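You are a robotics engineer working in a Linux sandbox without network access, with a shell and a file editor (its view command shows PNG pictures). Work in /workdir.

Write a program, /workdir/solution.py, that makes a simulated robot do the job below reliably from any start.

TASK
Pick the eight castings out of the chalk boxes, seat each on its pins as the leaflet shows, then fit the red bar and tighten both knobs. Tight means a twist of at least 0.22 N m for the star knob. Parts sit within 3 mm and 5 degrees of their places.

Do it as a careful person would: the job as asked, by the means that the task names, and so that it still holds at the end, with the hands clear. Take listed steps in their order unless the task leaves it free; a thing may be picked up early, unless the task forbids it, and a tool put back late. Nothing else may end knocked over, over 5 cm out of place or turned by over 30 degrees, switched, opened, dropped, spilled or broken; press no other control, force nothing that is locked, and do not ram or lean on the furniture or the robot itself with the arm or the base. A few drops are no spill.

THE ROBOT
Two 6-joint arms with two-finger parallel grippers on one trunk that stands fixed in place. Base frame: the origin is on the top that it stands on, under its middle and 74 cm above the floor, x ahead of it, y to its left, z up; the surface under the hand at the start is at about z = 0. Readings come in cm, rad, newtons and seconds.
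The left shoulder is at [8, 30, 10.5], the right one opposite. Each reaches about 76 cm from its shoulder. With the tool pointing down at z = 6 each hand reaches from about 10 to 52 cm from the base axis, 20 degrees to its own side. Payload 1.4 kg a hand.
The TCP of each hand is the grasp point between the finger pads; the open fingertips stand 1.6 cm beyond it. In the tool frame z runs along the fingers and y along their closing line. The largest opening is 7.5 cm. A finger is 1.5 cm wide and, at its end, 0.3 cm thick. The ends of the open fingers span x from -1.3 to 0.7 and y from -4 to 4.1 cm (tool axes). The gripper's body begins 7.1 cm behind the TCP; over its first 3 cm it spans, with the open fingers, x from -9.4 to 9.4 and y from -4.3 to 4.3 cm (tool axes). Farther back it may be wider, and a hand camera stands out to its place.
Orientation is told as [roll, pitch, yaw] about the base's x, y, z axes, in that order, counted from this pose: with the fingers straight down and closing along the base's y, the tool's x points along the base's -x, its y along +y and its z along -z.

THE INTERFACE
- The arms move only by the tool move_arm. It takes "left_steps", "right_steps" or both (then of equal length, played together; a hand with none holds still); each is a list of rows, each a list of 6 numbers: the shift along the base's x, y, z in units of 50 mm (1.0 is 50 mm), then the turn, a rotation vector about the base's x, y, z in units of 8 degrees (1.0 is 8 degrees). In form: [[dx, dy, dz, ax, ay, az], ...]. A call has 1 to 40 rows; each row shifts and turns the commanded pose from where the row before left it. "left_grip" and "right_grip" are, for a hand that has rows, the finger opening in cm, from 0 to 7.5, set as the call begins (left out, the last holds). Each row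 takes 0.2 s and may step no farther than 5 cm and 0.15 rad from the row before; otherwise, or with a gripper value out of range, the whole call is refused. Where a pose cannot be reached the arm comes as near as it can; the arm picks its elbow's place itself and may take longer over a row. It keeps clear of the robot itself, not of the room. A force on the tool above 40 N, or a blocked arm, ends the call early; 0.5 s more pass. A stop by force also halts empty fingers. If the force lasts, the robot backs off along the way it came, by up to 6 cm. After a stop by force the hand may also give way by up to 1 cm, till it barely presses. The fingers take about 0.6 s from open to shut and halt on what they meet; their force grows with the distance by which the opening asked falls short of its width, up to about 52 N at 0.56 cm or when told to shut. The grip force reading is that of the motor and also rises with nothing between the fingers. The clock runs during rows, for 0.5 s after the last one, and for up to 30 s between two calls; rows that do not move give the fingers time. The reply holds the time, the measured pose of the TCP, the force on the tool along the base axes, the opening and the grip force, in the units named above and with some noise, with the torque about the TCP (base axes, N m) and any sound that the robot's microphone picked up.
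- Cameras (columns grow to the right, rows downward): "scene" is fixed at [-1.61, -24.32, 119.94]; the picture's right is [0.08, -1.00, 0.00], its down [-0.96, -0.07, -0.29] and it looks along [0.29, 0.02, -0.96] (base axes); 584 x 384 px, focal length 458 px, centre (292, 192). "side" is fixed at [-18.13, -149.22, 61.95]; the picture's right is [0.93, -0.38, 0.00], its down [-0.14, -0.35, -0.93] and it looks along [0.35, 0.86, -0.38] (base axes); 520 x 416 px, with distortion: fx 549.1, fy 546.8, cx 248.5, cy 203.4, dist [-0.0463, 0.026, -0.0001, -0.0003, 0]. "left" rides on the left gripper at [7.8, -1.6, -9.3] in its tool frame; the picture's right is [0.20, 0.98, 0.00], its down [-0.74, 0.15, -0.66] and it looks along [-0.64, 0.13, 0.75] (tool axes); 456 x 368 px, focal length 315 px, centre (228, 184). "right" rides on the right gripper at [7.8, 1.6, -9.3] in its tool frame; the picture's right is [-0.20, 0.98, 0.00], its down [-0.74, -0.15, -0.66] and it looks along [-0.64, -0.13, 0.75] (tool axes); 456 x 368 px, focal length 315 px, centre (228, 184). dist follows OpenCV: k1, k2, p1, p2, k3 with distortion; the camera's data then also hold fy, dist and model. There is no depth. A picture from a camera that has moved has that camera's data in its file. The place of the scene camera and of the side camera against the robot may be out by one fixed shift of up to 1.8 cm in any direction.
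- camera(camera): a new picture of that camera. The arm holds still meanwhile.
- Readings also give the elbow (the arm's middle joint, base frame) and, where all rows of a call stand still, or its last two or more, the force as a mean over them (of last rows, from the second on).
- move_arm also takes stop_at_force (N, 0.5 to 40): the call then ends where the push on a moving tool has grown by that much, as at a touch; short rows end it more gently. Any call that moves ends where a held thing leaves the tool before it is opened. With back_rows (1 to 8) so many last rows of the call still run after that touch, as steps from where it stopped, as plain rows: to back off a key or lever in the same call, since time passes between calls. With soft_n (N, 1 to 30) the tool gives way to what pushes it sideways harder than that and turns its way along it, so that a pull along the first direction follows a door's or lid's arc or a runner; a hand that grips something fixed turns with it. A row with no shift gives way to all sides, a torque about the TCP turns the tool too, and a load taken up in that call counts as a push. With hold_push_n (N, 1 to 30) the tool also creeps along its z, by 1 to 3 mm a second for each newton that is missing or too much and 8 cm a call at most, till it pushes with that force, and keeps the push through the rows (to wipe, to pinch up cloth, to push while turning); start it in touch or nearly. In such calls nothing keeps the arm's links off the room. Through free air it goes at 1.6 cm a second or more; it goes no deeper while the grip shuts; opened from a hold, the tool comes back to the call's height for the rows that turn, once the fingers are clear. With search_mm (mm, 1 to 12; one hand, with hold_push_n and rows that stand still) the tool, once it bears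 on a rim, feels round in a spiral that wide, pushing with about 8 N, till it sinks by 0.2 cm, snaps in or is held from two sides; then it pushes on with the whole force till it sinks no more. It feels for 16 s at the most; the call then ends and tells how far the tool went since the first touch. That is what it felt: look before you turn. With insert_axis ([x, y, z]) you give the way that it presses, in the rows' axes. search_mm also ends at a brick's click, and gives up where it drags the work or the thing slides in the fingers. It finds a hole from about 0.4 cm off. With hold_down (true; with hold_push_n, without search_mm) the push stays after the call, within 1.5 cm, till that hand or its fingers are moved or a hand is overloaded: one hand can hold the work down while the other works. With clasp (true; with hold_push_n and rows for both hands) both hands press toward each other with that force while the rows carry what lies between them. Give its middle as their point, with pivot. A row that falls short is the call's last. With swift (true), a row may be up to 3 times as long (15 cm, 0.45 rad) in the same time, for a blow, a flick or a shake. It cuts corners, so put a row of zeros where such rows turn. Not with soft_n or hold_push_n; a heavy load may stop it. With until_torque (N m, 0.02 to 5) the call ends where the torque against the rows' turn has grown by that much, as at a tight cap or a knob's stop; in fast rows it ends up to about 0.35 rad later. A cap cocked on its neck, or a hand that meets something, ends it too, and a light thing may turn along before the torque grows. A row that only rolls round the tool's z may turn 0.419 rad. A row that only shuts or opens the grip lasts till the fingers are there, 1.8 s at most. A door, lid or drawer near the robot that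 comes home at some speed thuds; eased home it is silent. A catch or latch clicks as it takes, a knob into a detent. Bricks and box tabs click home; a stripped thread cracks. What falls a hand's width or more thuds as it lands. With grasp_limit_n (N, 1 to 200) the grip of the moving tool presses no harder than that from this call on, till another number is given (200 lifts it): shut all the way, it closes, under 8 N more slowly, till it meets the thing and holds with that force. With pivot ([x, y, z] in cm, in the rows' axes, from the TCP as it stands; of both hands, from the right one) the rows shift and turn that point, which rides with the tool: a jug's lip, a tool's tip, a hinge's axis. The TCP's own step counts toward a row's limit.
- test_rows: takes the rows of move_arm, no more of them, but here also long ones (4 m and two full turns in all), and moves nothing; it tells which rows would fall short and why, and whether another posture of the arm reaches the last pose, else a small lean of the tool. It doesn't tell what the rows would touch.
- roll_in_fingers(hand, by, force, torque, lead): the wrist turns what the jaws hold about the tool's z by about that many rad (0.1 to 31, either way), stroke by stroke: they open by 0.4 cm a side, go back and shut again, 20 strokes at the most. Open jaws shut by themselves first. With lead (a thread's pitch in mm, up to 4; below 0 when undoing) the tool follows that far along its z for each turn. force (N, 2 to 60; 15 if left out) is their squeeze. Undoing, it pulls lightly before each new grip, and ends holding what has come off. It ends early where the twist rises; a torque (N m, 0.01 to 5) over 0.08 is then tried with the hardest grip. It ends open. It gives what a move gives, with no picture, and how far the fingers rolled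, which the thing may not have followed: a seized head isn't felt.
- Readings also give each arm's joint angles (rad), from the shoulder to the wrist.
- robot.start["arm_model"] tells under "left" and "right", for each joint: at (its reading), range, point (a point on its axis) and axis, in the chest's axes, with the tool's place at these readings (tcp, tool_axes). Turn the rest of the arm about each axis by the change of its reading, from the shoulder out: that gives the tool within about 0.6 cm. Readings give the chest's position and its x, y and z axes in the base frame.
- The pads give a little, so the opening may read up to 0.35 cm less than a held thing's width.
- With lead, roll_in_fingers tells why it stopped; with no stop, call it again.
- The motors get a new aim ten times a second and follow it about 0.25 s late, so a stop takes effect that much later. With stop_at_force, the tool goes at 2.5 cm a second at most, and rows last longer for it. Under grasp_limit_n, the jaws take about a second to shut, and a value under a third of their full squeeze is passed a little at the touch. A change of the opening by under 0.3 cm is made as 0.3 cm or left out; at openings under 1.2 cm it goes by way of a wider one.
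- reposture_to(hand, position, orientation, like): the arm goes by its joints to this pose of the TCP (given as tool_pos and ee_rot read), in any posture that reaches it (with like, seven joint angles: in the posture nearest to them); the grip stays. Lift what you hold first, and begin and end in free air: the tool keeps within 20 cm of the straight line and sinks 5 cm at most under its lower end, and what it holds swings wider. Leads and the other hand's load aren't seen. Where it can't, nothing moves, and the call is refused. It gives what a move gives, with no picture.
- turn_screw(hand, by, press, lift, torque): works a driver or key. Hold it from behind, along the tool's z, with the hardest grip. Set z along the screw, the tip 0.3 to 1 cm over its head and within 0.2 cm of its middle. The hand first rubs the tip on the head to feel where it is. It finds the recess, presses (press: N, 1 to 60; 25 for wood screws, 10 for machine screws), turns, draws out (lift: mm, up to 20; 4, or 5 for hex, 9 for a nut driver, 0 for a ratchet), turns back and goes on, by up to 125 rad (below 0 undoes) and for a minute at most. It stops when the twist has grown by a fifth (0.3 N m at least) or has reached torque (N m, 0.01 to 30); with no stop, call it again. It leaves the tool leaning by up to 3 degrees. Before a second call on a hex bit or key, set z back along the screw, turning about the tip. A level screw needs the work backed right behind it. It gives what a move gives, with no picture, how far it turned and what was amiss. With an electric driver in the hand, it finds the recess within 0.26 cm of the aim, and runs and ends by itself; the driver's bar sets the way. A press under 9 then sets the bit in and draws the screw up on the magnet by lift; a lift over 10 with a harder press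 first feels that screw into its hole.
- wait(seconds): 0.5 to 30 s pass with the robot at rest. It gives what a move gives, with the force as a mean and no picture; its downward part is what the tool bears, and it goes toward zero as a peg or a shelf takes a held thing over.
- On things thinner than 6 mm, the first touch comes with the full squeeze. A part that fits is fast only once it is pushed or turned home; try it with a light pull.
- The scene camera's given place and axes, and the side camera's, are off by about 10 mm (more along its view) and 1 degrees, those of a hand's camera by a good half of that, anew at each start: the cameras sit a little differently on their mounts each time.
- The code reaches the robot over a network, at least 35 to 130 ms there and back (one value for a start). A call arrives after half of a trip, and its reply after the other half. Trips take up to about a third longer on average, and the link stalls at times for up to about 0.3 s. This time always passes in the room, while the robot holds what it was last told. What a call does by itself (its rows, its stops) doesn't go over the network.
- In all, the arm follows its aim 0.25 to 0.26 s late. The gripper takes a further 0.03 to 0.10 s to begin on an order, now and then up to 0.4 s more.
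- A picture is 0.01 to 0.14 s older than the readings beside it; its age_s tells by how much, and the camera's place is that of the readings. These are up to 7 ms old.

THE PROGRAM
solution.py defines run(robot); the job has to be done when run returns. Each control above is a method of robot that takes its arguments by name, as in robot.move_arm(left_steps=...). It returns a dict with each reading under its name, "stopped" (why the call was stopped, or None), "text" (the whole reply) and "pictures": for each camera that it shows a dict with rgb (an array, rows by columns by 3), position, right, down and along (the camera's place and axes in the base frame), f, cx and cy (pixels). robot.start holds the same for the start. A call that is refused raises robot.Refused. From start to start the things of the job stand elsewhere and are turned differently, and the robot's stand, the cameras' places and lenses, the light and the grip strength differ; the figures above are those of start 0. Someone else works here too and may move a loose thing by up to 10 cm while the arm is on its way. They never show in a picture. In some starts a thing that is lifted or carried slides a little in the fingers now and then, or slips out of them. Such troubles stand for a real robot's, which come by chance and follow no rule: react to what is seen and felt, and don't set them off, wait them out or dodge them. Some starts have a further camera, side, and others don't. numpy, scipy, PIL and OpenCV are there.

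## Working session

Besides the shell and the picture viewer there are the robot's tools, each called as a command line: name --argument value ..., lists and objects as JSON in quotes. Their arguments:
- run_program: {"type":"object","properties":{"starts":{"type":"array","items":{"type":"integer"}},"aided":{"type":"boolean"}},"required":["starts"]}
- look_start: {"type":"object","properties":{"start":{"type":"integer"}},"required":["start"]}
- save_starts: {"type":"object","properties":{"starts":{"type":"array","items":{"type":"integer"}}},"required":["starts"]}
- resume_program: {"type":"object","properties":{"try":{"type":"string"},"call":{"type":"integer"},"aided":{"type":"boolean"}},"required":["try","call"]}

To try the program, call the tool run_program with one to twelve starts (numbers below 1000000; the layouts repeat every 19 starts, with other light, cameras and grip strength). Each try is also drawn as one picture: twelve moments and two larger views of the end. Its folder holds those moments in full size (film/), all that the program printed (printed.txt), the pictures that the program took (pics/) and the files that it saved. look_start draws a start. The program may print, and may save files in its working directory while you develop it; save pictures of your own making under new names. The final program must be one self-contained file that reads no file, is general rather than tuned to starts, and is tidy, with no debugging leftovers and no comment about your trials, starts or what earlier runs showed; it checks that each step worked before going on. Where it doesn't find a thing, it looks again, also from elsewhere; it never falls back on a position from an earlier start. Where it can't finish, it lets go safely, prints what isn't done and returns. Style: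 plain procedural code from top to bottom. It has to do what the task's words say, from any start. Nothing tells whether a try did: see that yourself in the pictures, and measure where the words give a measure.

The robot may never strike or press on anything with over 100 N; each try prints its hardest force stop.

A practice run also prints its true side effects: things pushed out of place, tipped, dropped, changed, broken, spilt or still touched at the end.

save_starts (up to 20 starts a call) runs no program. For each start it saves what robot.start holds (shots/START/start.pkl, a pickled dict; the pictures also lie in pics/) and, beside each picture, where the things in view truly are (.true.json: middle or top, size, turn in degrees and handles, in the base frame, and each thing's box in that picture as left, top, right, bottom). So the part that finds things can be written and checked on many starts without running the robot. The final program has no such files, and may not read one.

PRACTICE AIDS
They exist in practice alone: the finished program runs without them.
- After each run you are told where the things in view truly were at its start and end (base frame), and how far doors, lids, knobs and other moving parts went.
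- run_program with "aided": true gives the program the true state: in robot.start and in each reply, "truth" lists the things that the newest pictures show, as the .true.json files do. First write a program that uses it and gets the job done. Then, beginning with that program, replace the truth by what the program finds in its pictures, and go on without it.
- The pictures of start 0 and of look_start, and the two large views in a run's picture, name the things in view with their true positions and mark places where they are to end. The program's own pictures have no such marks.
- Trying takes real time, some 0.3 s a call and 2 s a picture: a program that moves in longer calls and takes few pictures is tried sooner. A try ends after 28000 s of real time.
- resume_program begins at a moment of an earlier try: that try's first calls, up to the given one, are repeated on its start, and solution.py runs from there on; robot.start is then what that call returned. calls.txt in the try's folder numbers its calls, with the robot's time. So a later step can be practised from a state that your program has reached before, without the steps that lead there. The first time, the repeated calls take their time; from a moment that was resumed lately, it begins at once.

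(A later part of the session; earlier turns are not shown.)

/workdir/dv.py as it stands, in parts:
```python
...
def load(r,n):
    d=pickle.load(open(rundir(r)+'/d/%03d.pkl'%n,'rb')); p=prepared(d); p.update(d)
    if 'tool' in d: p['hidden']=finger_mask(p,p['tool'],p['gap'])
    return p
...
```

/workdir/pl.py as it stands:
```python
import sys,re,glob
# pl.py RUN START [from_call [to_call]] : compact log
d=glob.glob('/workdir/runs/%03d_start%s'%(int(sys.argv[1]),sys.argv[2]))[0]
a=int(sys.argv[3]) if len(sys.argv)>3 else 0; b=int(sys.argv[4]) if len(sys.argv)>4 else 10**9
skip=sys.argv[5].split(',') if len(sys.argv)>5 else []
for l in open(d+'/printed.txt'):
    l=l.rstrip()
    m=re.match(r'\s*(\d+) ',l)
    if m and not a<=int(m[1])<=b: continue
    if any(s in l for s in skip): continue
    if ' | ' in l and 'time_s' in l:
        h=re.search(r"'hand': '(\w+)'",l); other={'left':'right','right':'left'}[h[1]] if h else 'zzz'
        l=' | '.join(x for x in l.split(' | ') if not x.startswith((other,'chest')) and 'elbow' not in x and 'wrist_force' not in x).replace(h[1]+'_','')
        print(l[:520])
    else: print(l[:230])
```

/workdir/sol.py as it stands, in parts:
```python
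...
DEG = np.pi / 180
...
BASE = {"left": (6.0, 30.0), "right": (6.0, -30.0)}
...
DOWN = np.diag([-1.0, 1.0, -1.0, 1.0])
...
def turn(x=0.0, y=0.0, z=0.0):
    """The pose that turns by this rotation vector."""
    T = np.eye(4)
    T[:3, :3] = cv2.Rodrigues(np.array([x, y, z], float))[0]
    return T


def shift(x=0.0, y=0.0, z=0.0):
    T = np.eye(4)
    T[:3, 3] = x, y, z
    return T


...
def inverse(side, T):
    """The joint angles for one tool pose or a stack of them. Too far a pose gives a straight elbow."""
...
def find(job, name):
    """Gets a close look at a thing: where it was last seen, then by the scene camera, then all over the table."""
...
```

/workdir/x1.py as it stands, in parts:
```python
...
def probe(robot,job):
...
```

```bash
cd /workdir && grep -h "roll_in" runs/008_start{7,8,13}/printed.txt | python -c "
import sys,re
for l in sys.stdin:
    h=re.search(r\"'hand': '(\w+)'\",l)[1]
    g=lambda k:(re.search(k+r': ([^|]*)',l) or [0,''])[1].strip()
    print(l[:12],h,g(h+'_tool_pos'),g(h+'_ee_rot'),g(h+'_finger_gap'),g('fingers rolled'),g('strokes'),g('stopped')[:90], l[l.find('strokes'):][60:200].strip() if 'sound' in l else '')
"; grep -h "KNOB" runs/008_start{7,8,13}/printed.txt | cut -c1-210
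```

```text
 106  247.0  left [31.86, 21.33, 7.15] [0.018, 0.115, -0.033] 5.21 6.301 4  
 108  330.0  left [31.34, 21.94, 5.92] [-0.105, -0.052, -2.246] 7.48 5.271 5  
 110  430.6  left [31.87, 21.61, 5.97] [-0.075, -0.075, -2.466] 3.29 1.868 4 the arm has no room for the strokes 
 112  523.2  left [31.81, 21.0, 6.36] [-0.072, 0.065, -0.707] 7.45 1.222 4  
 114  560.4  left [31.93, 21.62, 5.83] [-0.07, -0.084, -2.467] 3.67 1.257 4 the arm has no room for the strokes 
 116  600.0  left [31.7, 21.69, 5.7] [-0.039, -0.065, -2.462] 3.89 0.0 0 the grip shut on nothing 
 118  602.2  left [31.86, 21.86, 5.74] [-0.057, -0.057, -2.487] 3.81 0.0 0 the jaws are shut, and hold nothing 
 120  692.3  left [32.22, 21.2, 6.52] [-0.038, 0.098, -0.719] 7.51 1.239 4  
 162  784.6  right [32.23, -11.18, 7.37] [-0.063, -0.061, -1.529] 3.78 1.623 5 the arm has no room for the strokes 
 164  816.6  right [32.07, -11.51, 6.38] [-0.044, -0.054, -1.541] 3.65 0.052 3 the arm has no room for the strokes 
 166  843.2  right [32.24, -11.74, 5.22] [-0.07, -0.063, -1.543] 4.43 0.052 3 the arm has no room for the strokes 
 168  885.4  right [34.33, -12.5, 4.16] [-0.057, -0.089, -0.89] 0.0 0.035 2 the grip shut on nothing 
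 170  887.6  right [34.33, -12.5, 4.15] [-0.057, -0.089, -0.89] 0.0 0.0 0 the jaws are shut, and hold nothing 
 172  889.9  right [34.33, -12.5, 4.15] [-0.057, -0.089, -0.89] 0.0 0.0 0 the jaws are shut, and hold nothing 
 174  892.1  right [34.33, -12.5, 4.15] [-0.057, -0.089, -0.89] 0.0 0.0 0 the jaws are shut, and hold nothing 
 176  894.4  right [34.33, -12.5, 4.15] [-0.057, -0.089, -0.89] 0.0 0.0 0 the jaws are shut, and hold nothing 
 166  365.3  left [32.0, 0.84, 7.01] [-0.03, -0.07, -2.555] 3.44 2.182 5 the arm has no room for the strokes 
 168  436.5  left [32.15, 0.62, 6.4] [0.049, -0.05, -2.955] 7.48 0.052 3  
 170  498.9  left [31.64, 0.93, 5.68] [-0.051, -0.078, -1.649] 7.5 0.017 3 the twist at the wrist rose to the torque ask 
 215  603.4  right [31.4, -30.66, 7.83] [0.14, -0.018, 1.543] 0.0 4.887 3 the grip shut on nothing 
 217  605.7  right [31.39, -30.66, 7.82] [0.14, -0.018, 1.543] 0.0 0.0 0 the jaws are shut, and hold nothing 
 219  608.1  right [31.38, -30.66, 7.81] [0.141, -0.018, 1.543] 0.0 0.0 0 the jaws are shut, and hold nothing 
 221  610.4  right [31.37, -30.65, 7.8] [0.141, -0.018, 1.543] 0.0 0.0 0 the jaws are shut, and hold nothing 
 223  612.7  right [31.36, -30.65, 7.8] [0.141, -0.018, 1.543] 0.0 0.0 0 the jaws are shut, and hold nothing 
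 225  615.0  right [31.36, -30.66, 7.79] [0.141, -0.018, 1.543] 0.0 0.0 0 the jaws are shut, and hold nothing 
 227  617.4  right [31.36, -30.65, 7.78] [0.141, -0.018, 1.543] 0.0 0.0 0 the jaws are shut, and hold nothing 
 229  619.7  right [31.34, -30.66, 7.78] [0.141, -0.018, 1.543] 0.0 0.0 0 the jaws are shut, and hold nothing 
 184  369.9  left [30.69, 30.86, 7.26] [0.028, 0.126, 0.007] 7.45 6.301 6  
 186  434.6  left [30.77, 30.85, 6.83] [0.05, 0.117, 0.12] 7.49 6.301 5  
 188  458.1  left [32.23, 31.4, 6.28] [-0.096, 0.078, -1.321] 4.07 1.92 2 the grip shut on nothing 
 190  460.3  left [32.23, 31.39, 6.27] [-0.084, 0.075, -1.321] 4.07 0.0 0 the jaws are shut, and hold nothing 
 192  462.5  left [32.24, 31.4, 6.28] [-0.072, 0.075, -1.323] 4.03 0.0 0 the jaws are shut, and hold nothing 
 194  464.7  left [32.22, 31.4, 6.29] [-0.052, 0.071, -1.323] 3.95 0.0 0 the jaws are shut, and hold nothing 
 196  466.9  left [32.21, 31.39, 6.29] [-0.028, 0.068, -1.323] 3.91 0.0 0 the jaws are shut, and hold nothing 
 198  542.8  left [31.68, 30.92, 5.83] [-0.049, 0.051, -2.209] 3.95 3.683 4 the grip shut on nothing 
 257  673.3  left [32.9, 0.4, 6.59] [-0.14, -0.035, -2.988] 3.65 0.576 4 the arm has no room for the strokes 
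 259  737.8  left [32.28, 0.43, 6.26] [-0.173, -0.037, -3.007] 7.45 0.052 3  
 261  759.5  left [31.96, 0.32, 6.29] [-0.199, -0.04, -3.025] 3.38 0.035 2 the arm has no room for the strokes 
 263  778.1  left [31.86, 0.35, 6.3] [-0.215, -0.04, -3.028] 3.31 0.035 2 the arm has no room for the strokes 
 265  780.3  left [31.86, 0.32, 6.3] [-0.213, -0.04, -3.03] 3.31 0.0 0 the arm has no room for the strokes 
 267  782.5  left [31.85, 0.31, 6.3] [-0.213, -0.04, -3.03] 3.31 0.0 0 the arm has no room for the strokes 
 269  784.7  left [31.84, 0.29, 6.28] [-0.209, -0.039, -3.03] 3.31 0.0 0 the arm has no room for the strokes 
 271  786.9  left [31.84, 0.3, 6.29] [-0.211, -0.039, -3.031] 3.27 0.0 0 the arm has no room for the strokes 
 103  213.2 KNOB <-0.22 15.83 4.51 yaw 45.2 tilt 1.3> tool <-0.39 15.93 7.23 yaw -13.1 tilt 0.9> q5 0.1121911537286392 [('star knob', [32.1, 20.8, 6.8], 165.0), ('star knob', [41.2, -21.0, 1.4], 118.0)]
 105  215.3 KNOB <-0.31 15.85 4.47 yaw 45.9 tilt 1.0> tool <-0.49 15.97 7.14 yaw -13.1 tilt 0.9> q5 0.10797774553389936 [('star knob', [32.0, 20.8, 6.7], 165.0), ('star knob', [41.2, -21.0, 1.4], 118.0)]
 107  247.0 KNOB <0.70 15.95 3.42 yaw 55.2 tilt 1.8> tool <-0.10 15.99 5.69 yaw -4.3 tilt 1.6> q5 0.24288778817974632 [('star knob', [32.0, 20.8, 6.6], 175.0), ('star knob', [41.2, -21.0, 1.4], 118.0)]
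 109  330.0 KNOB <-0.51 15.66 2.40 yaw -68.3 tilt 1.3> tool <-0.53 16.06 4.99 yaw -131.1 tilt 1.5> q5 -1.799635571188062 [('star knob', [32.0, 20.8, 6.5], -167.0), ('star knob', [41.2, -21.0, 1.4], 118.0)]
 111  430.6 KNOB <-1.06 14.86 2.62 yaw -83.7 tilt 2.5> tool <-0.16 15.72 5.15 yaw -143.8 tilt 0.9> q5 -2.0330980955327194 [('star knob', [32.0, 20.8, 6.4], 36.0), ('star knob', [41.2, -21.0, 1.4], 118.0)]
 113  523.2 KNOB <0.25 15.51 2.32 yaw 19.1 tilt 1.8> tool <0.00 15.57 5.00 yaw -42.7 tilt 1.1> q5 -0.3465993628376244 [('star knob', [32.0, 20.8, 6.4], -43.0), ('star knob', [41.2, -21.0, 1.4], 118.0)]
 115  560.4 KNOB <-1.17 15.39 2.70 yaw -98.6 tilt 5.9> tool <-0.08 15.76 5.02 yaw -143.9 tilt 1.1> q5 -2.041817286282134 [('star knob', [32.0, 20.8, 6.4], -112.0), ('star knob', [41.2, -21.0, 1.4], 118.0)]
 117  600.0 KNOB <-1.10 15.32 2.46 yaw -99.8 tilt 3.1> tool <-0.29 15.75 4.95 yaw -143.6 tilt 1.6> q5 -2.0304912605241174 [('star knob', [32.0, 20.8, 6.4], -112.0), ('star knob', [41.2, -21.0, 1.4], 118.0)]
 119  602.2 KNOB <0.16 15.85 2.29 yaw -74.3 tilt 1.1> tool <-0.09 15.88 4.98 yaw -145.2 tilt 0.9> q5 -2.0551721498728477 [('star knob', [32.0, 20.8, 6.4], -106.0), ('star knob', [41.2, -21.0, 1.4], 118.0)]
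 121  692.3 KNOB <0.95 15.05 2.52 yaw -18.1 tilt 1.3> tool <0.41 15.70 5.15 yaw -43.3 tilt 1.5> q5 -0.34499231947509734 [('star knob', [32.0, 20.8, 6.4], -169.0), ('star knob', [41.2, -21.0, 1.4], 118.0)]
 159  750.2 KNOB <0.23 -15.60 4.69 yaw 89.7 tilt 3.4> tool <0.30 -15.65 7.57 yaw 30.2 tilt 2.1> q5 -0.09420428867119521 [('star knob', [32.0, 20.8, 6.4], -169.0), ('star knob', [32.4, -10.5, 7.0], -151.0)]
 161  752.5 KNOB <0.21 -15.63 4.68 yaw 89.5 tilt 3.3> tool <0.28 -15.67 7.56 yaw 30.1 tilt 2.2> q5 -0.0973290723717679 [('star knob', [32.0, 20.8, 6.4], -169.0), ('star knob', [32.4, -10.5, 7.0], -151.0)]
 163  784.6 KNOB <-0.18 -16.60 3.51 yaw -5.0 tilt 6.4> tool <-0.05 -16.15 6.06 yaw -88.0 tilt 3.7> q5 -2.0479450936445716 [('star knob', [32.0, 20.8, 6.4], -169.0), ('star knob', [32.0, -10.8, 6.7], 119.0)]
 165  816.6 KNOB <0.07 -16.10 2.22 yaw -17.0 tilt 3.3> tool <-0.09 -16.45 5.10 yaw -88.7 tilt 2.4> q5 -2.0518520225711 [('star knob', [32.0, 20.8, 6.4], -169.0), ('star knob', [32.0, -10.8, 6.7], 119.0)]
 167  843.2 KNOB <0.34 -16.78 1.01 yaw -3.6 tilt 3.5> tool <-0.01 -16.70 3.94 yaw -88.7 tilt 4.1> q5 -2.0462152313586977 [('star knob', [32.0, 20.8, 6.4], -169.0), ('star knob', [32.0, -10.8, 6.7], 119.0)]
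 169  885.4 KNOB <1.35 -17.41 0.09 yaw 5.8 tilt 5.1> tool <2.22 -17.61 2.91 yaw -51.6 tilt 4.3> q5 -1.368195814525509 [('star knob', [32.0, 20.8, 6.4], -169.0), ('star knob', [32.0, -10.7, 6.7], -151.0)]
 171  887.6 KNOB <1.35 -17.42 0.08 yaw 5.8 tilt 5.1> tool <2.21 -17.61 2.91 yaw -51.6 tilt 4.3> q5 -1.3682419874249794 [('star knob', [32.0, 20.8, 6.4], -169.0), ('star knob', [32.0, -10.7, 6.7], -151.0)]
 173  889.9 KNOB <1.35 -17.43 0.05 yaw 5.8 tilt 4.9> tool <2.22 -17.61 2.90 yaw -51.6 tilt 4.3> q5 -1.3682419874249794 [('star knob', [32.0, 20.8, 6.4], -169.0), ('star knob', [32.0, -10.7, 6.7], -151.0)]
 175  892.1 KNOB <1.36 -17.43 0.04 yaw 5.9 tilt 4.9> tool <2.22 -17.61 2.89 yaw -51.6 tilt 4.3> q5 -1.3683034672097452 [('star knob', [32.0, 20.8, 6.4], -169.0), ('star knob', [32.0, -10.7, 6.7], -151.0)]
 177  894.4 KNOB <1.36 -17.43 0.06 yaw 5.9 tilt 5.0> tool <2.22 -17.61 2.89 yaw -51.7 tilt 4.3> q5 -1.3684031140074746 [('star knob', [32.0, 20.8, 6.4], -169.0), ('star knob', [32.0, -10.7, 6.7], -151.0)]
 163  329.8 KNOB <-0.27 16.01 4.49 yaw 74.7 tilt 0.2> tool <-0.12 16.04 7.11 yaw -44.2 tilt 2.0> q5 0.08157236810517365 [('star knob', [32.0, 0.8, 6.7], 135.0), ('star knob', [41.6, -36.3, 1.4], 104.0)]
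 165  332.1 KNOB <-0.28 16.02 4.51 yaw 74.9 tilt 0.2> tool <-0.15 16.05 7.13 yaw -44.2 tilt 1.8> q5 0.08181030132652199 [('star knob', [32.0, 0.8, 6.7], 134.0), ('star knob', [41.6, -36.3, 1.4], 104.0)]
 167  365.3 KNOB <-0.61 16.30 3.13 yaw -50.7 tilt 4.5> tool <0.49 16.13 5.62 yaw -149.0 tilt 3.8> q5 -1.6463201816096413 [('star knob', [32.0, 0.8, 6.7], 26.0), ('star knob', [41.6, -36.3, 1.4], 104.0)]
 169  436.5 KNOB <0.10 16.01 2.47 yaw -26.0 tilt 3.2> tool <0.52 15.93 4.99 yaw -171.1 tilt 0.7> q5 -2.0430657523542717 [('star knob', [32.0, 0.8, 6.7], 25.0), ('star knob', [41.6, -36.3, 1.4], 104.0)]
 171  498.9 KNOB <0.32 15.37 1.82 yaw -4.9 tilt 3.1> tool <0.11 16.11 4.32 yaw -96.7 tilt 2.2> q5 -0.7648509040223697 [('star knob', [32.0, 0.8, 6.7], 25.0), ('star knob', [41.6, -36.3, 1.4], 104.0)]
 212  564.2 KNOB <-1.59 -15.77 4.16 yaw -0.1 tilt 7.0> tool <-1.03 -15.88 6.88 yaw -1.2 tilt 8.7> q5 0.04180871635956774 [('star knob', [32.0, 0.8, 6.7], 25.0), ('star knob', [30.9, -30.8, 6.5], 120.0)]
 214  566.9 KNOB <-2.27 -15.73 3.81 yaw 0.4 tilt 7.9> tool <-1.66 -15.85 6.51 yaw -1.3 tilt 9.8> q5 0.041519140484818244 [('star knob', [32.0, 0.8, 6.7], 25.0), ('star knob', [30.2, -30.8, 6.1], 120.0)]
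 216  603.4 KNOB <-1.64 -15.92 3.89 yaw 71.8 tilt 7.5> tool <-0.66 -15.75 6.56 yaw 87.1 tilt 7.8> q5 1.4293886955301378 [('star knob', [32.0, 0.8, 6.7], 25.0), ('star knob', [28.0, -29.1, 3.0], -109.0)]
 218  605.7 KNOB <-1.62 -15.94 3.89 yaw 70.7 tilt 7.3> tool <-0.68 -15.75 6.55 yaw 87.1 tilt 7.8> q5 1.4291112917026312 [('star knob', [32.0, 0.8, 6.7], 25.0), ('star knob', [28.0, -29.1, 3.0], -109.0)]
 220  608.1 KNOB <-1.74 -15.84 3.88 yaw 72.8 tilt 7.2> tool <-0.68 -15.74 6.54 yaw 87.1 tilt 7.8> q5 1.4291489264079442 [('star knob', [32.0, 0.8, 6.7], 25.0), ('star knob', [28.0, -29.1, 3.0], -109.0)]
 222  610.4 KNOB <-1.70 -15.88 3.85 yaw 72.3 tilt 7.5> tool <-0.69 -15.74 6.53 yaw 87.1 tilt 7.8> q5 1.4292582362512651 [('star knob', [32.0, 0.8, 6.7], 25.0), ('star knob', [28.0, -29.1, 3.0], -109.0)]
 224  612.7 KNOB <-1.75 -15.87 3.87 yaw 73.1 tilt 7.8> tool <-0.70 -15.73 6.52 yaw 87.1 tilt 7.8> q5 1.42925901011428 [('star knob', [32.0, 0.8, 6.7], 25.0), ('star knob', [28.0, -29.1, 3.0], -109.0)]
 226  615.0 KNOB <-1.70 -15.82 3.81 yaw 72.4 tilt 7.5> tool <-0.71 -15.73 6.51 yaw 87.1 tilt 7.8> q5 1.4291420902814977 [('star knob', [32.0, 0.8, 6.7], 25.0), ('star knob', [28.0, -29.1, 3.0], -109.0)]
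 228  617.4 KNOB <-1.72 -15.87 3.82 yaw 71.6 tilt 7.7> tool <-0.72 -15.73 6.51 yaw 87.1 tilt 7.8> q5 1.4291855195125152 [('star knob', [32.0, 0.8, 6.7], 25.0), ('star knob', [28.0, -29.1, 3.0], -109.0)]
 230  619.7 KNOB <-1.77 -15.85 3.84 yaw 72.9 tilt 7.3> tool <-0.73 -15.73 6.50 yaw 87.1 tilt 7.8> q5 1.429215418602682 [('star knob', [32.0, 0.8, 6.7], 25.0), ('star knob', [28.0, -29.1, 3.0], -109.0)]
 181  296.4 KNOB <-0.25 15.75 4.44 yaw 0.6 tilt 0.9> tool <0.18 15.85 6.92 yaw -1.4 tilt 2.0> q5 -0.0677651935589982 [('star knob', [29.1, 39.9, 1.4], -80.0), ('star knob', [32.0, 30.8, 6.7], 120.0)]
 183  298.3 KNOB <-0.26 15.76 4.48 yaw 0.9 tilt 0.6> tool <0.17 15.83 6.96 yaw -1.5 tilt 1.9> q5 -0.06842476401627412 [('star knob', [29.1, 39.9, 1.4], -80.0), ('star knob', [32.0, 30.8, 6.7], 120.0)]
 185  369.9 KNOB <-2.27 15.66 3.36 yaw -27.2 tilt 0.5> tool <-1.09 15.88 5.81 yaw 2.0 tilt 2.5> q5 -0.00782012168510982 [('star knob', [29.1, 39.9, 1.4], -80.0), ('star knob', [32.0, 30.8, 6.6], 127.0)]
 187  434.6 KNOB <-1.59 15.59 2.96 yaw 7.9 tilt 0.7> tool <-1.00 15.91 5.37 yaw 8.4 tilt 2.3> q5 0.09500355315617766 [('star knob', [29.1, 39.9, 1.4], -80.0), ('star knob', [32.0, 30.8, 6.5], 132.0)]
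 189  458.1 KNOB <0.17 16.61 2.35 yaw -78.6 tilt 3.6> tool <0.14 16.16 4.96 yaw -73.8 tilt 2.7> q5 -1.1942662428026094 [('star knob', [29.1, 39.9, 1.4], -80.0), ('star knob', [32.0, 30.8, 6.5], 24.0)]
 191  460.3 KNOB <0.41 16.73 2.45 yaw -72.2 tilt 1.7> tool <0.14 16.15 4.98 yaw -73.9 tilt 2.1> q5 -1.1938617332460453 [('star knob', [29.1, 39.9, 1.4], -80.0), ('star knob', [32.0, 30.8, 6.5], 24.0)]
 193  462.5 KNOB <0.53 16.74 2.49 yaw -72.5 tilt 0.6> tool <0.13 16.15 5.00 yaw -74.0 tilt 1.7> q5 -1.1928043074875525 [('star knob', [29.1, 39.9, 1.4], -80.0), ('star knob', [32.0, 30.8, 6.5], 24.0)]
 195  464.7 KNOB <0.54 16.79 2.53 yaw -70.6 tilt 0.4> tool <0.12 16.14 5.04 yaw -74.0 tilt 1.5> q5 -1.190956065809186 [('star knob', [29.1, 39.9, 1.4], -80.0), ('star knob', [32.0, 30.8, 6.5], 24.0)]
 197  466.9 KNOB <0.53 16.73 2.58 yaw -74.1 tilt 1.7> tool <0.10 16.13 5.08 yaw -74.1 tilt 2.2> q5 -1.190001581241462 [('star knob', [29.1, 39.9, 1.4], -80.0), ('star knob', [32.0, 30.8, 6.5], 24.0)]
 199  542.8 KNOB <-0.40 15.38 2.46 yaw -128.6 tilt 1.9> tool <-0.51 15.57 4.95 yaw -125.1 tilt 4.4> q5 -2.0540211579845824 [('star knob', [29.1, 39.9, 1.4], -80.0), ('star knob', [32.0, 30.8, 6.4], -177.0)]
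 254  641.5 KNOB <0.08 -15.58 4.46 yaw -179.9 tilt 0.9> tool <0.13 -15.69 7.15 yaw -120.0 tilt 0.8> q5 -1.1928251849868314 [('star knob', [32.0, -0.8, 6.7], 119.0), ('star knob', [32.0, 30.8, 6.4], -179.0)]
 256  643.4 KNOB <0.08 -15.58 4.45 yaw 179.9 tilt 0.3> tool <0.12 -15.72 7.13 yaw -119.8 tilt 1.0> q5 -1.1880122903809711 [('star knob', [32.0, -0.8, 6.7], 119.0), ('star knob', [32.0, 30.8, 6.4], -179.0)]
 258  673.3 KNOB <-0.53 -15.21 2.44 yaw 103.2 tilt 3.1> tool <-0.19 -15.88 5.12 yaw -169.6 tilt 4.6> q5 -2.049189253429848 [('star knob', [32.0, -0.8, 6.7], 92.0), ('star knob', [32.0, 30.8, 6.4], -179.0)]
 260  737.8 KNOB <-1.71 -15.73 2.20 yaw 136.5 tilt 5.1> tool <-0.98 -15.98 4.78 yaw -170.9 tilt 6.4> q5 -2.047542924013279 [('star knob', [32.0, -0.8, 6.7], 89.0), ('star knob', [32.0, 30.8, 6.4], -179.0)]
 262  759.5 KNOB <-2.17 -15.74 2.13 yaw 151.0 tilt 6.3> tool <-1.17 -15.97 4.74 yaw -171.7 tilt 7.9> q5 -2.0534591808549734 [('star knob', [32.0, -0.8, 6.7], 85.0), ('star knob', [32.0, 30.8, 6.4], -179.0)]
 264  778.1 KNOB <-2.17 -15.75 2.12 yaw 146.6 tilt 7.4> tool <-1.29 -15.96 4.71 yaw -171.9 tilt 8.8> q5 -2.051431074419188 [('star knob', [32.0, -0.8, 6.7], 84.0), ('star knob', [32.0, 30.8, 6.4], -179.0)]
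 266  780.3 KNOB <-2.12 -15.58 2.14 yaw 153.1 tilt 7.0> tool <-1.28 -15.96 4.73 yaw -172.0 tilt 8.7> q5 -2.052143282812157 [('star knob', [32.0, -0.8, 6.7], 85.0), ('star knob', [32.0, 30.8, 6.4], -179.0)]
 268  782.5 KNOB <-2.17 -15.72 2.13 yaw 148.4 tilt 7.0> tool <-1.29 -15.96 4.73 yaw -172.0 tilt 8.6> q5 -2.052022246571495 [('star knob', [32.0, -0.8, 6.7], 85.0), ('star knob', [32.0, 30.8, 6.4], -179.0)]
 270  784.7 KNOB <-2.16 -15.73 2.14 yaw 148.1 tilt 6.9> tool <-1.28 -15.95 4.74 yaw -172.0 tilt 8.5> q5 -2.0528491197082572 [('star knob', [32.0, -0.8, 6.7], 85.0), ('star knob', [32.0, 30.8, 6.4], -179.0)]
 272  786.9 KNOB <-2.17 -15.78 2.14 yaw 146.3 tilt 7.2> tool <-1.28 -15.96 4.73 yaw -172.0 tilt 8.5> q5 -2.052812175143403 [('star knob', [32.0, -0.8, 6.7], 85.0), ('star knob', [32.0, 30.8, 6.4], -179.0)]
```

```bash
cd /workdir
sed -n 1,22p runs/008_start3/printed.txt | cut -c1-900 | grep -v drive; python - <<'E'
import pickle,re,numpy as np
P=pickle.load(open('/workdir/runs/008_start3/d/probe.pkl','rb'))
print(len(P))
for p in P[40:46]: print(p[:4],p[5][:300])
E
```

```text
0 2.0 -24 -45 {'stopped': None, 'text': "left hand would fall short: row 22, 23, 24, 25, 26, 27, 28, 29 (row 22: the arm would meet the robot's body; short by 0.8 cm and 0.0 rad; no clear posture reaches the last pose from here)", 'left hand would fall short': "row 22, 23, 24, 25, 26, 27, 28, 29 (row 22: the arm would meet the robot's body; short by 0.8 cm and 0.0 rad; no clear posture reaches the last pose from here)", 'truth': [{'name': 'left-hand steering arm', 'centre': [57.3, -21.1, 1.0], 'size': [4.9, 10.5, 2.0], 'yaw': -175.0, 'tilt': 0, 'foot_top_z': [0.0, 2.0]}, {'name': 'right-hand hub carrier', 'centre': [9.7, 11.4, 1.0], 'size': [5.4, 10.4, 2.0], 'yaw': -149.0, 'tilt': 0, 'foot_top_z':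 [0.0, 2.0]}, {'name': 'drop link', 'centre': [47.5, 49.7, 1.0], 'size': [3.0, 10.6, 2.0], 'yaw': 154.0, 'tilt': 0, 'foot_top_z': [0.0, 2.0]}, {'name': 'right-hand caliper bracket', 'centre': [1
0 2.0 -24 0 {'stopped': None, 'text': "left hand would fall short: row 22, 23, 24, 25, 26, 27, 28, 29 (row 22: the arm would meet the robot's body; short by 0.4 cm and 0.0 rad; no clear posture reaches the last pose from here)", 'left hand would fall short': "row 22, 23, 24, 25, 26, 27, 28, 29 (row 22: the arm would meet the robot's body; short by 0.4 cm and 0.0 rad; no clear posture reaches the last pose from here)", 'truth': [{'name': 'left-hand steering arm', 'centre': [57.3, -21.1, 1.0], 'size': [4.9, 10.5, 2.0], 'yaw': -175.0, 'tilt': 0, 'foot_top_z': [0.0, 2.0]}, {'name': 'right-hand hub carrier', 'centre': [9.7, 11.4, 1.0], 'size': [5.4, 10.4, 2.0], 'yaw': -149.0, 'tilt': 0, 'foot_top_z': [0.0, 2.0]}, {'name': 'drop link', 'centre': [47.5, 49.7, 1.0], 'size': [3.0, 10.6, 2.0], 'yaw': 154.0, 'tilt': 0, 'foot_top_z': [0.0, 2.0]}, {'name': 'right-hand caliper bracket', 'centre': [17.
0 2.0 -8 -30 {'stopped': None, 'text': "left hand would fall short: row 19, 20, 21, 22, 23, 24, 25, 26, 27, 28, 29 (row 19: the arm would meet the robot's body; short by 0.7 cm and 0.0 rad; no clear posture reaches the last pose from here)", 'left hand would fall short': "row 19, 20, 21, 22, 23, 24, 25, 26, 27, 28, 29 (row 19: the arm would meet the robot's body; short by 0.7 cm and 0.0 rad; no clear posture reaches the last pose from here)", 'truth': [{'name': 'left-hand steering arm', 'centre': [57.3, -21.1, 1.0], 'size': [4.9, 10.5, 2.0], 'yaw': -175.0, 'tilt': 0, 'foot_top_z': [0.0, 2.0]}, {'name': 'right-hand hub carrier', 'centre': [9.7, 11.4, 1.0], 'size': [5.4, 10.4, 2.0], 'yaw': -149.0,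 'tilt': 0, 'foot_top_z': [0.0, 2.0]}, {'name': 'drop link', 'centre': [47.5, 49.7, 1.0], 'size': [3.0, 10.6, 2.0], 'yaw': 154.0, 'tilt': 0, 'foot_top_z': [0.0, 2.0]}, {'name': 'right-hand caliper
   9   41.4 TEXT left hand out of reach, approached as far as the arm can: row 2 (row 2: the arm would meet the robot's body; short by 1.9 cm and 0.0 rad)
{'stopped': None, 'text': "time_s: 41.4\nleft_tool_pos: [21.56, 29.92, 5.76]\nleft_ee_rot: [-0.002, -0.028, 0.007]\nleft_wrist_force: [2.2, 1.0, 0.0]\nleft_torque: [0.05, -0.05, -0.03]\nleft_finger_gap: 7.51\nleft_grasp_force: 0.1\nleft_joint angles: [0.0, -0.278, 0.0, 2.328, 1.061, 1.569, 0.007]\nleft_elbow: [0.82, 29.98, 35.91]\nleft hand out of reach, approached as far as the arm can: row 2 (row 2: the arm would meet the robot's body; short by 1.9 cm and 0.0 rad)\nright_tool_pos: [18.39, -55.49, 19.29]\nright_ee_rot: [-0.023, -0.256, -1.094]\nright_wrist_force: [-0.8, 1.4, -0.9]\nright_torque: [0.0, 0.03, -0.02]\nright_finger_gap: 7.51\nright_grasp_force: 0.1\nright_joint angles: [-1.105, 0.007, 0.0, 1.532, 1.344, 1.59, -0.01]\nright_elbow: [7.01, -32.0, 36.88]\nleft joints allow a turn about the tool's z of: [0.0, -1.92]\nchest position: [-0.0, -0.01, 10.5]\nchest axes: [[1.0, 0.0, 0
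[21.54, 29.92, 5.75]
[24.92, 29.89, 5.51]
  12   45.4 reposture_to {'hand': 'left', 'position': [30.0, 30.0, 9.0], 'orientation': [0.0, 0.0, 0.0]} time_s: 45.4 | left_tool_pos: [30.48, 29.83, 8.81] | left_ee_rot: [0.0, -0.036, 0.009] | left_wrist_force: [-3.4, -0.3, -1.2] | left_torque: [0.05, -0.03, 0.07] | left_finger_gap: 7.51 | left_grasp_force: 0.1 | left_joint angles: [0.005, 0.04, 0.0, 1.925, 1.14, 1.573, 0.014] | left_elbow: [9.09, 30.0, 36.9] | right_tool_pos: [18.4, -55.51, 19.3] | right_ee_rot: [-0.023, -0.256, -1.094] | right_wrist_force: [-0.5, 1.8, -0.8] | right_torque: [0.01, -0.02, -0.05] | right_finger_gap: 7.51 | right_grasp_force: 0.0 | right_joint angles: [-1.105, 0.007, 0.0, 1.532, 1.344, 1.59, -0.01] | right_elbow: [7.01, -32.0, 36.88] | chest position: [-0.0, -0.01, 10.5] | chest axes: [[1.0, 0.0, 0.0], [0.0, 1.0, 0.0], [0.0, 0.0, 1.0]]
246
(0, 2.0, -8, 135) left hand would fall short: row 1, 2, 3, 4, 5, 6, 7, 8, 9, 10, 11, 12, 17, 18, 19, 20, 21, 22, 23, 24, 25, 26, 27, 28, 29 (row 1: joint 6 at its end (1 is at the shoulder); short by 0.8 cm and 0.122 rad; no clear posture reaches the last pose from here)
(0, 2.0, -8, 150) left hand would fall short: row 1, 2, 3, 4, 5, 6, 7, 8, 9, 10, 11, 12, 13, 14, 15, 16, 17, 18, 19, 20, 21, 22, 23, 24, 25, 26, 27, 28, 29 (row 1: joint 6 at its end (1 is at the shoulder); short by 2.4 cm and 0.401 rad; no clear posture reaches the last pose from here)
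(0, 2.0, 8, -150) left hand would fall short: row 1, 2, 3, 4, 5, 6, 7, 8, 9, 10, 11, 12, 13, 14, 15, 16, 17, 18, 19, 20, 21, 22, 23, 24, 25, 26, 27, 28, 29 (row 1: joint 6 at its end (1 is at the shoulder); short by 3.2 cm and 0.524 rad; no clear posture reaches the last pose from here)
(0, 2.0, 8, -135) left hand would fall short: row 1, 2, 3, 4, 5, 6, 7, 8, 9, 10, 11, 12, 13, 14, 15, 16, 17, 18, 19, 20, 21, 22, 23, 24, 25, 26, 27, 28, 29 (row 1: joint 6 at its end (1 is at the shoulder); short by 1.7 cm and 0.244 rad; no clear posture reaches the last pose from here)
(0, 2.0, 8, -120) left hand would fall short: row 19, 20, 21, 22, 23, 24, 25, 26, 27, 28, 29 (row 19: the arm would meet the robot's body; short by 1.3 cm and 0.0 rad; no clear posture reaches the last pose from here)
(0, 2.0, 8, -105) left hand would fall short: row 20, 21, 22, 23, 24, 25, 26, 27, 28, 29 (row 20: the arm would meet the robot's body; short by 0.7 cm and 0.0 rad; no clear posture reaches the last pose from here)
```

```bash
cd /workdir && cat > t_probe.py <<'E'
from sol import *
import pickle,re
from scipy.optimize import least_squares
np.set_printoptions(precision=2,suppress=True,linewidth=200)
P=pickle.load(open('/workdir/runs/008_start3/d/probe.pkl','rb'))
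tab={}; L=[]
for az,z,lean,yaw,Ps,t in P:
    m=re.search(r'\(row (\d+): ([^;]*); short by ([\d.]+) cm',t)
    k=(az,z,lean); 
    if not m: tab.setdefault(k,[]).append('  ok '); continue
    i=int(m[1])-1
    if 'body' in m[2] and i>0:
        r=32-i+min(float(m[3]),1); tab.setdefault(k,[]).append('%5.1f'%r); T=shift(*BASE['left'],z)@turn(z=az)@shift(r)@turn(z=yaw*DEG)@turn(y=-lean*DEG)@DOWN; L.append((az,z,lean,yaw,T))
    else: tab.setdefault(k,[]).append(' j'+(re.search(r'joint (\d)',m[2]) or '??')[1]+'%2d'%(32-i))
for k,v in tab.items(): print('%18s'%(k,),' '.join(v))
pickle.dump(L,open('probeL.pkl','wb'))
for az,z,lean,yaw,T in L:
    if yaw in(0,60,-90) : print(az,z,lean,yaw,inverse('left',T))
E
python t_probe.py
```

```text
     (0, 2.0, -24)  j632  j631  15.7  13.0  12.0  10.9  10.6  11.8  12.0  12.0  11.4   9.7   7.7   7.0   8.4  10.9  12.4  13.0  15.0  15.8  j632
      (0, 2.0, -8)  j632  j632  14.9  13.0  12.7  12.0  10.8  12.5  14.7  15.0  14.6  12.0   8.8   9.0  11.0  12.4  13.0  13.6  14.7  j632  j632
       (0, 2.0, 8)  j632  j632  15.0  13.7  13.0  13.0  12.6  13.0  16.7  18.0  18.0  15.0  11.5  11.0  12.6  13.0  13.0  13.7  15.0  j632  j632
      (0, 2.0, 24)  j632  j632  j632  13.6  13.0  13.0  13.0  12.0  17.8  20.4  20.0  17.9  11.5  12.5  13.6  13.5  13.0  13.5  j632  j632  j632
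      (0, 2.0, 44)  j432  j432  j632  j632  j620  j612  13.0  16.9  18.0  19.5  19.4  18.4  17.0  13.0  13.0  j613  j620  j632  j632  j432  j432
     (0, 8.0, -24)  j632  j631  15.0  12.7  12.0  11.0  10.0  j432  j432  j432  j432  j432  j432   9.5  10.5  11.4  12.0  12.8  15.4  j631  j632
      (0, 8.0, -8)  j632  j632  14.7  12.6  11.9  11.7  11.0   9.9  10.6  11.0  10.8   7.4   8.5   9.9  11.0  11.9  12.0  12.7  14.7  j632  j632
       (0, 8.0, 8)  j632  j632  13.5  12.6  12.0  12.5  11.8  10.7  13.5  15.0  15.0   7.5   9.0  10.6  11.9  12.5  12.0  12.6  13.5  j632  j632
      (0, 8.0, 24)  j432  j632  j632  12.0  12.0  13.0  13.0  11.7  16.0  18.8  19.0  14.0   9.8  11.0  12.7  12.9  12.0  j611  j632  j632  j432
      (0, 8.0, 44)  j432  j432  j432  j432  j620  13.5  14.0  13.0  19.0  22.0  22.0  19.5  12.4  13.0  13.7  j613  j620  j432  j432  j432  j432
   (-1.2, 2.0, -8)  19.8  16.0  15.8  14.6  14.6   9.0  12.0  15.7  16.4
   (-1.2, 2.0, 16)  j632  16.0  16.5  17.5  19.7  12.0  14.5  16.5  j632
   (-1.2, 8.0, -8)  14.6  11.7  10.8  10.0  10.8   8.0  10.9  11.8  14.5
   (-1.2, 8.0, 16)  j632  12.0  12.0  14.6  16.8   9.0  12.0  12.0  j632
0 2.0 -24 -90 [-0.73 -0.18  2.58  1.03  0.31 -0.79]
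0 2.0 -24 0 [ 0.    0.1   2.33  1.13  0.   -0.  ]
0 2.0 -24 60 [ 0.6  -0.12  2.54  1.1  -0.18  0.42]
0 2.0 -8 -90 [-0.48 -0.41  2.61  1.01  0.12 -1.08]
0 2.0 -8 0 [ 0.   -0.08  2.37  0.99  0.   -0.  ]
0 2.0 -8 60 [ 0.38 -0.34  2.57  1.03 -0.09  0.66]
0 2.0 8 -90 [-0.16 -0.53  2.61  1.03 -0.14 -1.41]
0 2.0 8 0 [ 0.   -0.24  2.45  0.79  0.   -0.  ]
0 2.0 8 60 [ 0.13 -0.52  2.61  0.97  0.11  0.91]
0 2.0 24 -90 [ 0.21 -0.48  2.59  1.12 -0.41 -1.8 ]
0 2.0 24 0 [ 0.   -0.45  2.61  0.57  0.   -0.  ]
0 2.0 24 60 [-0.19 -0.61  2.65  0.95  0.39  1.21]
0 2.0 44 0 [ 0.   -0.92  2.9   0.4   0.   -0.  ]
0 2.0 44 60 [-0.69 -0.51  2.7   1.12  0.75  1.8 ]
0 8.0 -24 -90 [-0.73 -0.31  2.41  1.33  0.31 -0.79]
0 8.0 -24 60 [ 0.53 -0.18  2.32  1.37 -0.2   0.48]
0 8.0 -8 -90 [-0.51 -0.51  2.41  1.31  0.12 -1.06]
0 8.0 -8 0 [ 0.   -0.32  2.31  1.3   0.   -0.  ]
0 8.0 -8 60 [ 0.38 -0.42  2.36  1.31 -0.09  0.66]
0 8.0 8 -90 [-0.17 -0.61  2.41  1.32 -0.14 -1.4 ]
0 8.0 8 0 [ 0.   -0.44  2.33  1.11  0.   -0.  ]
0 8.0 8 60 [ 0.14 -0.6   2.4   1.25  0.11  0.91]
0 8.0 24 -90 [ 0.23 -0.57  2.39  1.41 -0.41 -1.82]
0 8.0 24 0 [ 0.   -0.56  2.41  0.87  0.   -0.  ]
0 8.0 24 60 [-0.21 -0.68  2.44  1.24  0.4   1.23]
0 8.0 44 0 [ 0.   -0.79  2.63  0.53  0.   -0.  ]
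0 8.0 44 60 [-0.65 -0.57  2.47  1.36  0.76  1.75]
-1.2 2.0 -8 -90 [-1.6  -0.27  2.52  0.95  0.13 -1.17]
-1.2 2.0 -8 0 [-1.2  -0.08  2.37  0.99  0.    0.  ]
-1.2 2.0 -8 60 [-0.84 -0.3   2.54  1.01 -0.09  0.68]
-1.2 2.0 16 -90 [-1.18 -0.38  2.53  1.   -0.28 -1.59]
-1.2 2.0 16 0 [-1.2  -0.31  2.5   0.67  0.    0.  ]
-1.2 2.0 16 60 [-1.22 -0.51  2.6   0.91  0.24  1.05]
-1.2 8.0 -8 -90 [-1.72 -0.52  2.42  1.31  0.12 -1.05]
-1.2 8.0 -8 0 [-1.2  -0.32  2.31  1.3   0.    0.  ]
-1.2 8.0 -8 60 [-0.81 -0.42  2.37  1.31 -0.09  0.66]
-1.2 8.0 16 -90 [-1.17 -0.61  2.4   1.36 -0.28 -1.6 ]
-1.2 8.0 16 0 [-1.2  -0.51  2.37  1.    0.    0.  ]
-1.2 8.0 16 60 [-1.23 -0.67  2.43  1.25  0.24  1.06]
```

```bash
cd /workdir && cat > t_probe2.py <<'E'
from sol import *
import pickle,re
from scipy.optimize import least_squares
np.set_printoptions(precision=2,suppress=True,linewidth=200)
L=pickle.load(open('probeL.pkl','rb')); T=np.array([l[4] for l in L]); Q=inverse('left',T)
def gaps(p,T,Q):
    balls=p[:20].reshape(5,4); ra,ha,rb,px,py,ph=p[20:26]
    balls=np.r_[balls,balls*[1,-1,1,1]]
    w=np.einsum('kij,nj->kni',T[:,:3,:3],balls[:,:3])+T[:,None,:3,3]-[*BASE['left'],0]
    col=np.hypot(np.hypot(w[...,0],w[...,1]),np.maximum(w[...,2]-ha,0))-ra
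    plate=norm(np.maximum(abs(w)-[px,py,ph],0),axis=2)
    return np.stack([col,plate],-1)-balls[:,3,None]
rng=np.random.default_rng(0); best=None
p0=np.r_[0,4,0.5,1.5, -3,5,-5,2.5, -7,0,-9,4, 7.8,0,-9.3,3, -4.4,0,-17,5, 4,10,3,5,10,2]
for k in range(30):
    f=lambda p:np.r_[gaps(p,T,Q).reshape(len(T),-1).min(1),.12*(p-p0)]
    r=least_squares(f,p0+rng.normal(0,1.2,26)*(k>0),loss='soft_l1',f_scale=.4)
    if best is None or r.cost<best.cost: best=r
p=best.x; print(p[:20].reshape(5,4),p[20:]); g=gaps(p,T,Q); e=g.reshape(len(T),-1).min(1); print(len(e),e.std(),np.percentile(e,[0,2,10,50,90,98,100]))
print(np.bincount(g.reshape(len(T),-1).argmin(1)%10,minlength=10).reshape(5,2))
for l,x in zip(L,e):
    if abs(x)>.7: print(l[:4],round(x,1))
E
python t_probe2.py; python pl.py 8 8 196 214 "jig n,match" | cut -c1-200
```

```text
[[  1.14   7.03   1.2    0.  ]
 [ -3.     5.    -5.     0.  ]
 [ -6.28  -0.   -10.8    1.96]
 [ 14.53  -1.91  -5.79   0.  ]
 [ -4.4    0.   -17.     5.  ]] [ 2.18 10.8   3.   10.05 11.76  7.36]
177 0.013776673500955414 [-0.09 -0.02 -0.   -0.    0.    0.02  0.1 ]
[[  0 101]
 [  0  28]
 [  0   2]
 [  7  39]
 [  0   0]]
 196  545.6   drive r 1 err [-0.36  0.03  0.  ] dq [ 0.13 -0.06  0.21  0.61 -0.13  0.03] F [-3.4, -1.0, -3.4] gap 3.36
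 197  547.0   drive r 1 err [ 1.22 -0.14  0.16] dq [-0.09  0.4  -1.22 -1.53 -0.26 -0.04] F [-3.6, -0.2, -1.2] gap 3.36
 198  547.0   look #71 <33.24 -30.77 8.50 yaw -1.6 tilt 2.3>
 199  549.1   drive r 3 err [0.48 0.1  0.05] dq [ 0.27 -0.02 -0.29 -0.78 -0.01  0.08] F [4.5, 1.1, 2.1] gap 3.36
 200  550.5   drive r 1 err [0.44 0.06 0.07] dq [ 0.01 -0.1  -0.24 -0.74  0.28  0.12] F [5.5, 0.6, 2.5] gap 3.36
 201  552.0   drive r 1 err [ 0.41 -0.04  0.  ] dq [-0.04 -0.03 -0.14 -0.8  -0.01  0.05] F [1.5, 0.9, 3.0] gap 3.36
 202  552.0   look #72 <32.30 -30.79 8.27 yaw -1.4 tilt 0.6>
 203  553.8   drive r 2 err [0.62 0.05 0.06] dq [ 0.07 -0.06 -0.34 -1.06  0.15  0.07] F [3.9, 0.3, 4.7] gap 3.36
 204  555.3   drive r 1 err [ 0.61 -0.06  0.04] dq [ 0.02  0.03 -0.39 -1.   -0.15  0.12] F [5.3, -0.6, 5.8] gap 3.36
 205  556.7   drive r 1 err [0.61 0.02 0.  ] dq [ 0.01 -0.06 -0.21 -1.19  0.15  0.13] F [6.5, -0.2, 8.8] gap 3.36
 206  556.7   look #73 <32.24 -30.70 8.20 yaw -1.5 tilt 0.9>
 207  558.5   drive r 2 err [ 0.72 -0.   -0.07] dq [ 0.   -0.12 -0.05 -1.64  0.13  0.27] F [6.5, 0.0, 6.1] gap 3.36
 208  560.0   drive r 1 err [ 0.71 -0.08 -0.09] dq [ 0.01 -0.19  0.07 -1.75 -0.15  0.27] F [5.2, -0.1, 5.5] gap 3.36
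 209  561.4   drive r 1 err [-1.48  0.04  0.5 ] dq [ 0.01 -0.   -0.31  3.95  0.08  0.31] F [-1.1, -0.3, 0.1] gap 3.34
 210  561.4   look #74 <30.04 -30.55 8.80 yaw -1.3 tilt 5.1>
 210  561.4 => (<0.19 0.05 2.74 yaw -1.2 tilt 1.3> [[-1.8   0.02  0.48]])
 211  564.2 drive r 7 err [-1.33  0.09  0.06] dq [0.07 0.42 0.4  2.73 0.1  0.01] F [-4.0, -0.2, -1.8] gap 3.34
 212  564.2 look #75 <30.54 -30.49 7.81 yaw -1.2 tilt 8.7>
 212  564.2 KNOB <-1.59 -15.77 4.16 yaw -0.1 tilt 7.0> tool <-1.03 -15.88 6.88 yaw -1.2 tilt 8.7> q5 0.04180871635956774 [('star knob', [32.0, 0.8, 6.7], 25.0), ('star knob', [30.9, -30.8, 6.5], 120.0
 213  566.9 drive r 6 err [-1.95 -0.03  0.21] dq [-0.29  0.01  0.91  3.67  0.17  0.09] F [2.4, 0.2, 3.3] gap 3.34
 214  566.9 look #76 <29.94 -30.57 7.47 yaw -1.5 tilt 9.7>
 214  566.9 KNOB <-2.27 -15.73 3.81 yaw 0.4 tilt 7.9> tool <-1.66 -15.85 6.51 yaw -1.3 tilt 9.8> q5 0.041519140484818244 [('star knob', [32.0, 0.8, 6.7], 25.0), ('star knob', [30.2, -30.8, 6.1], 120.0
```

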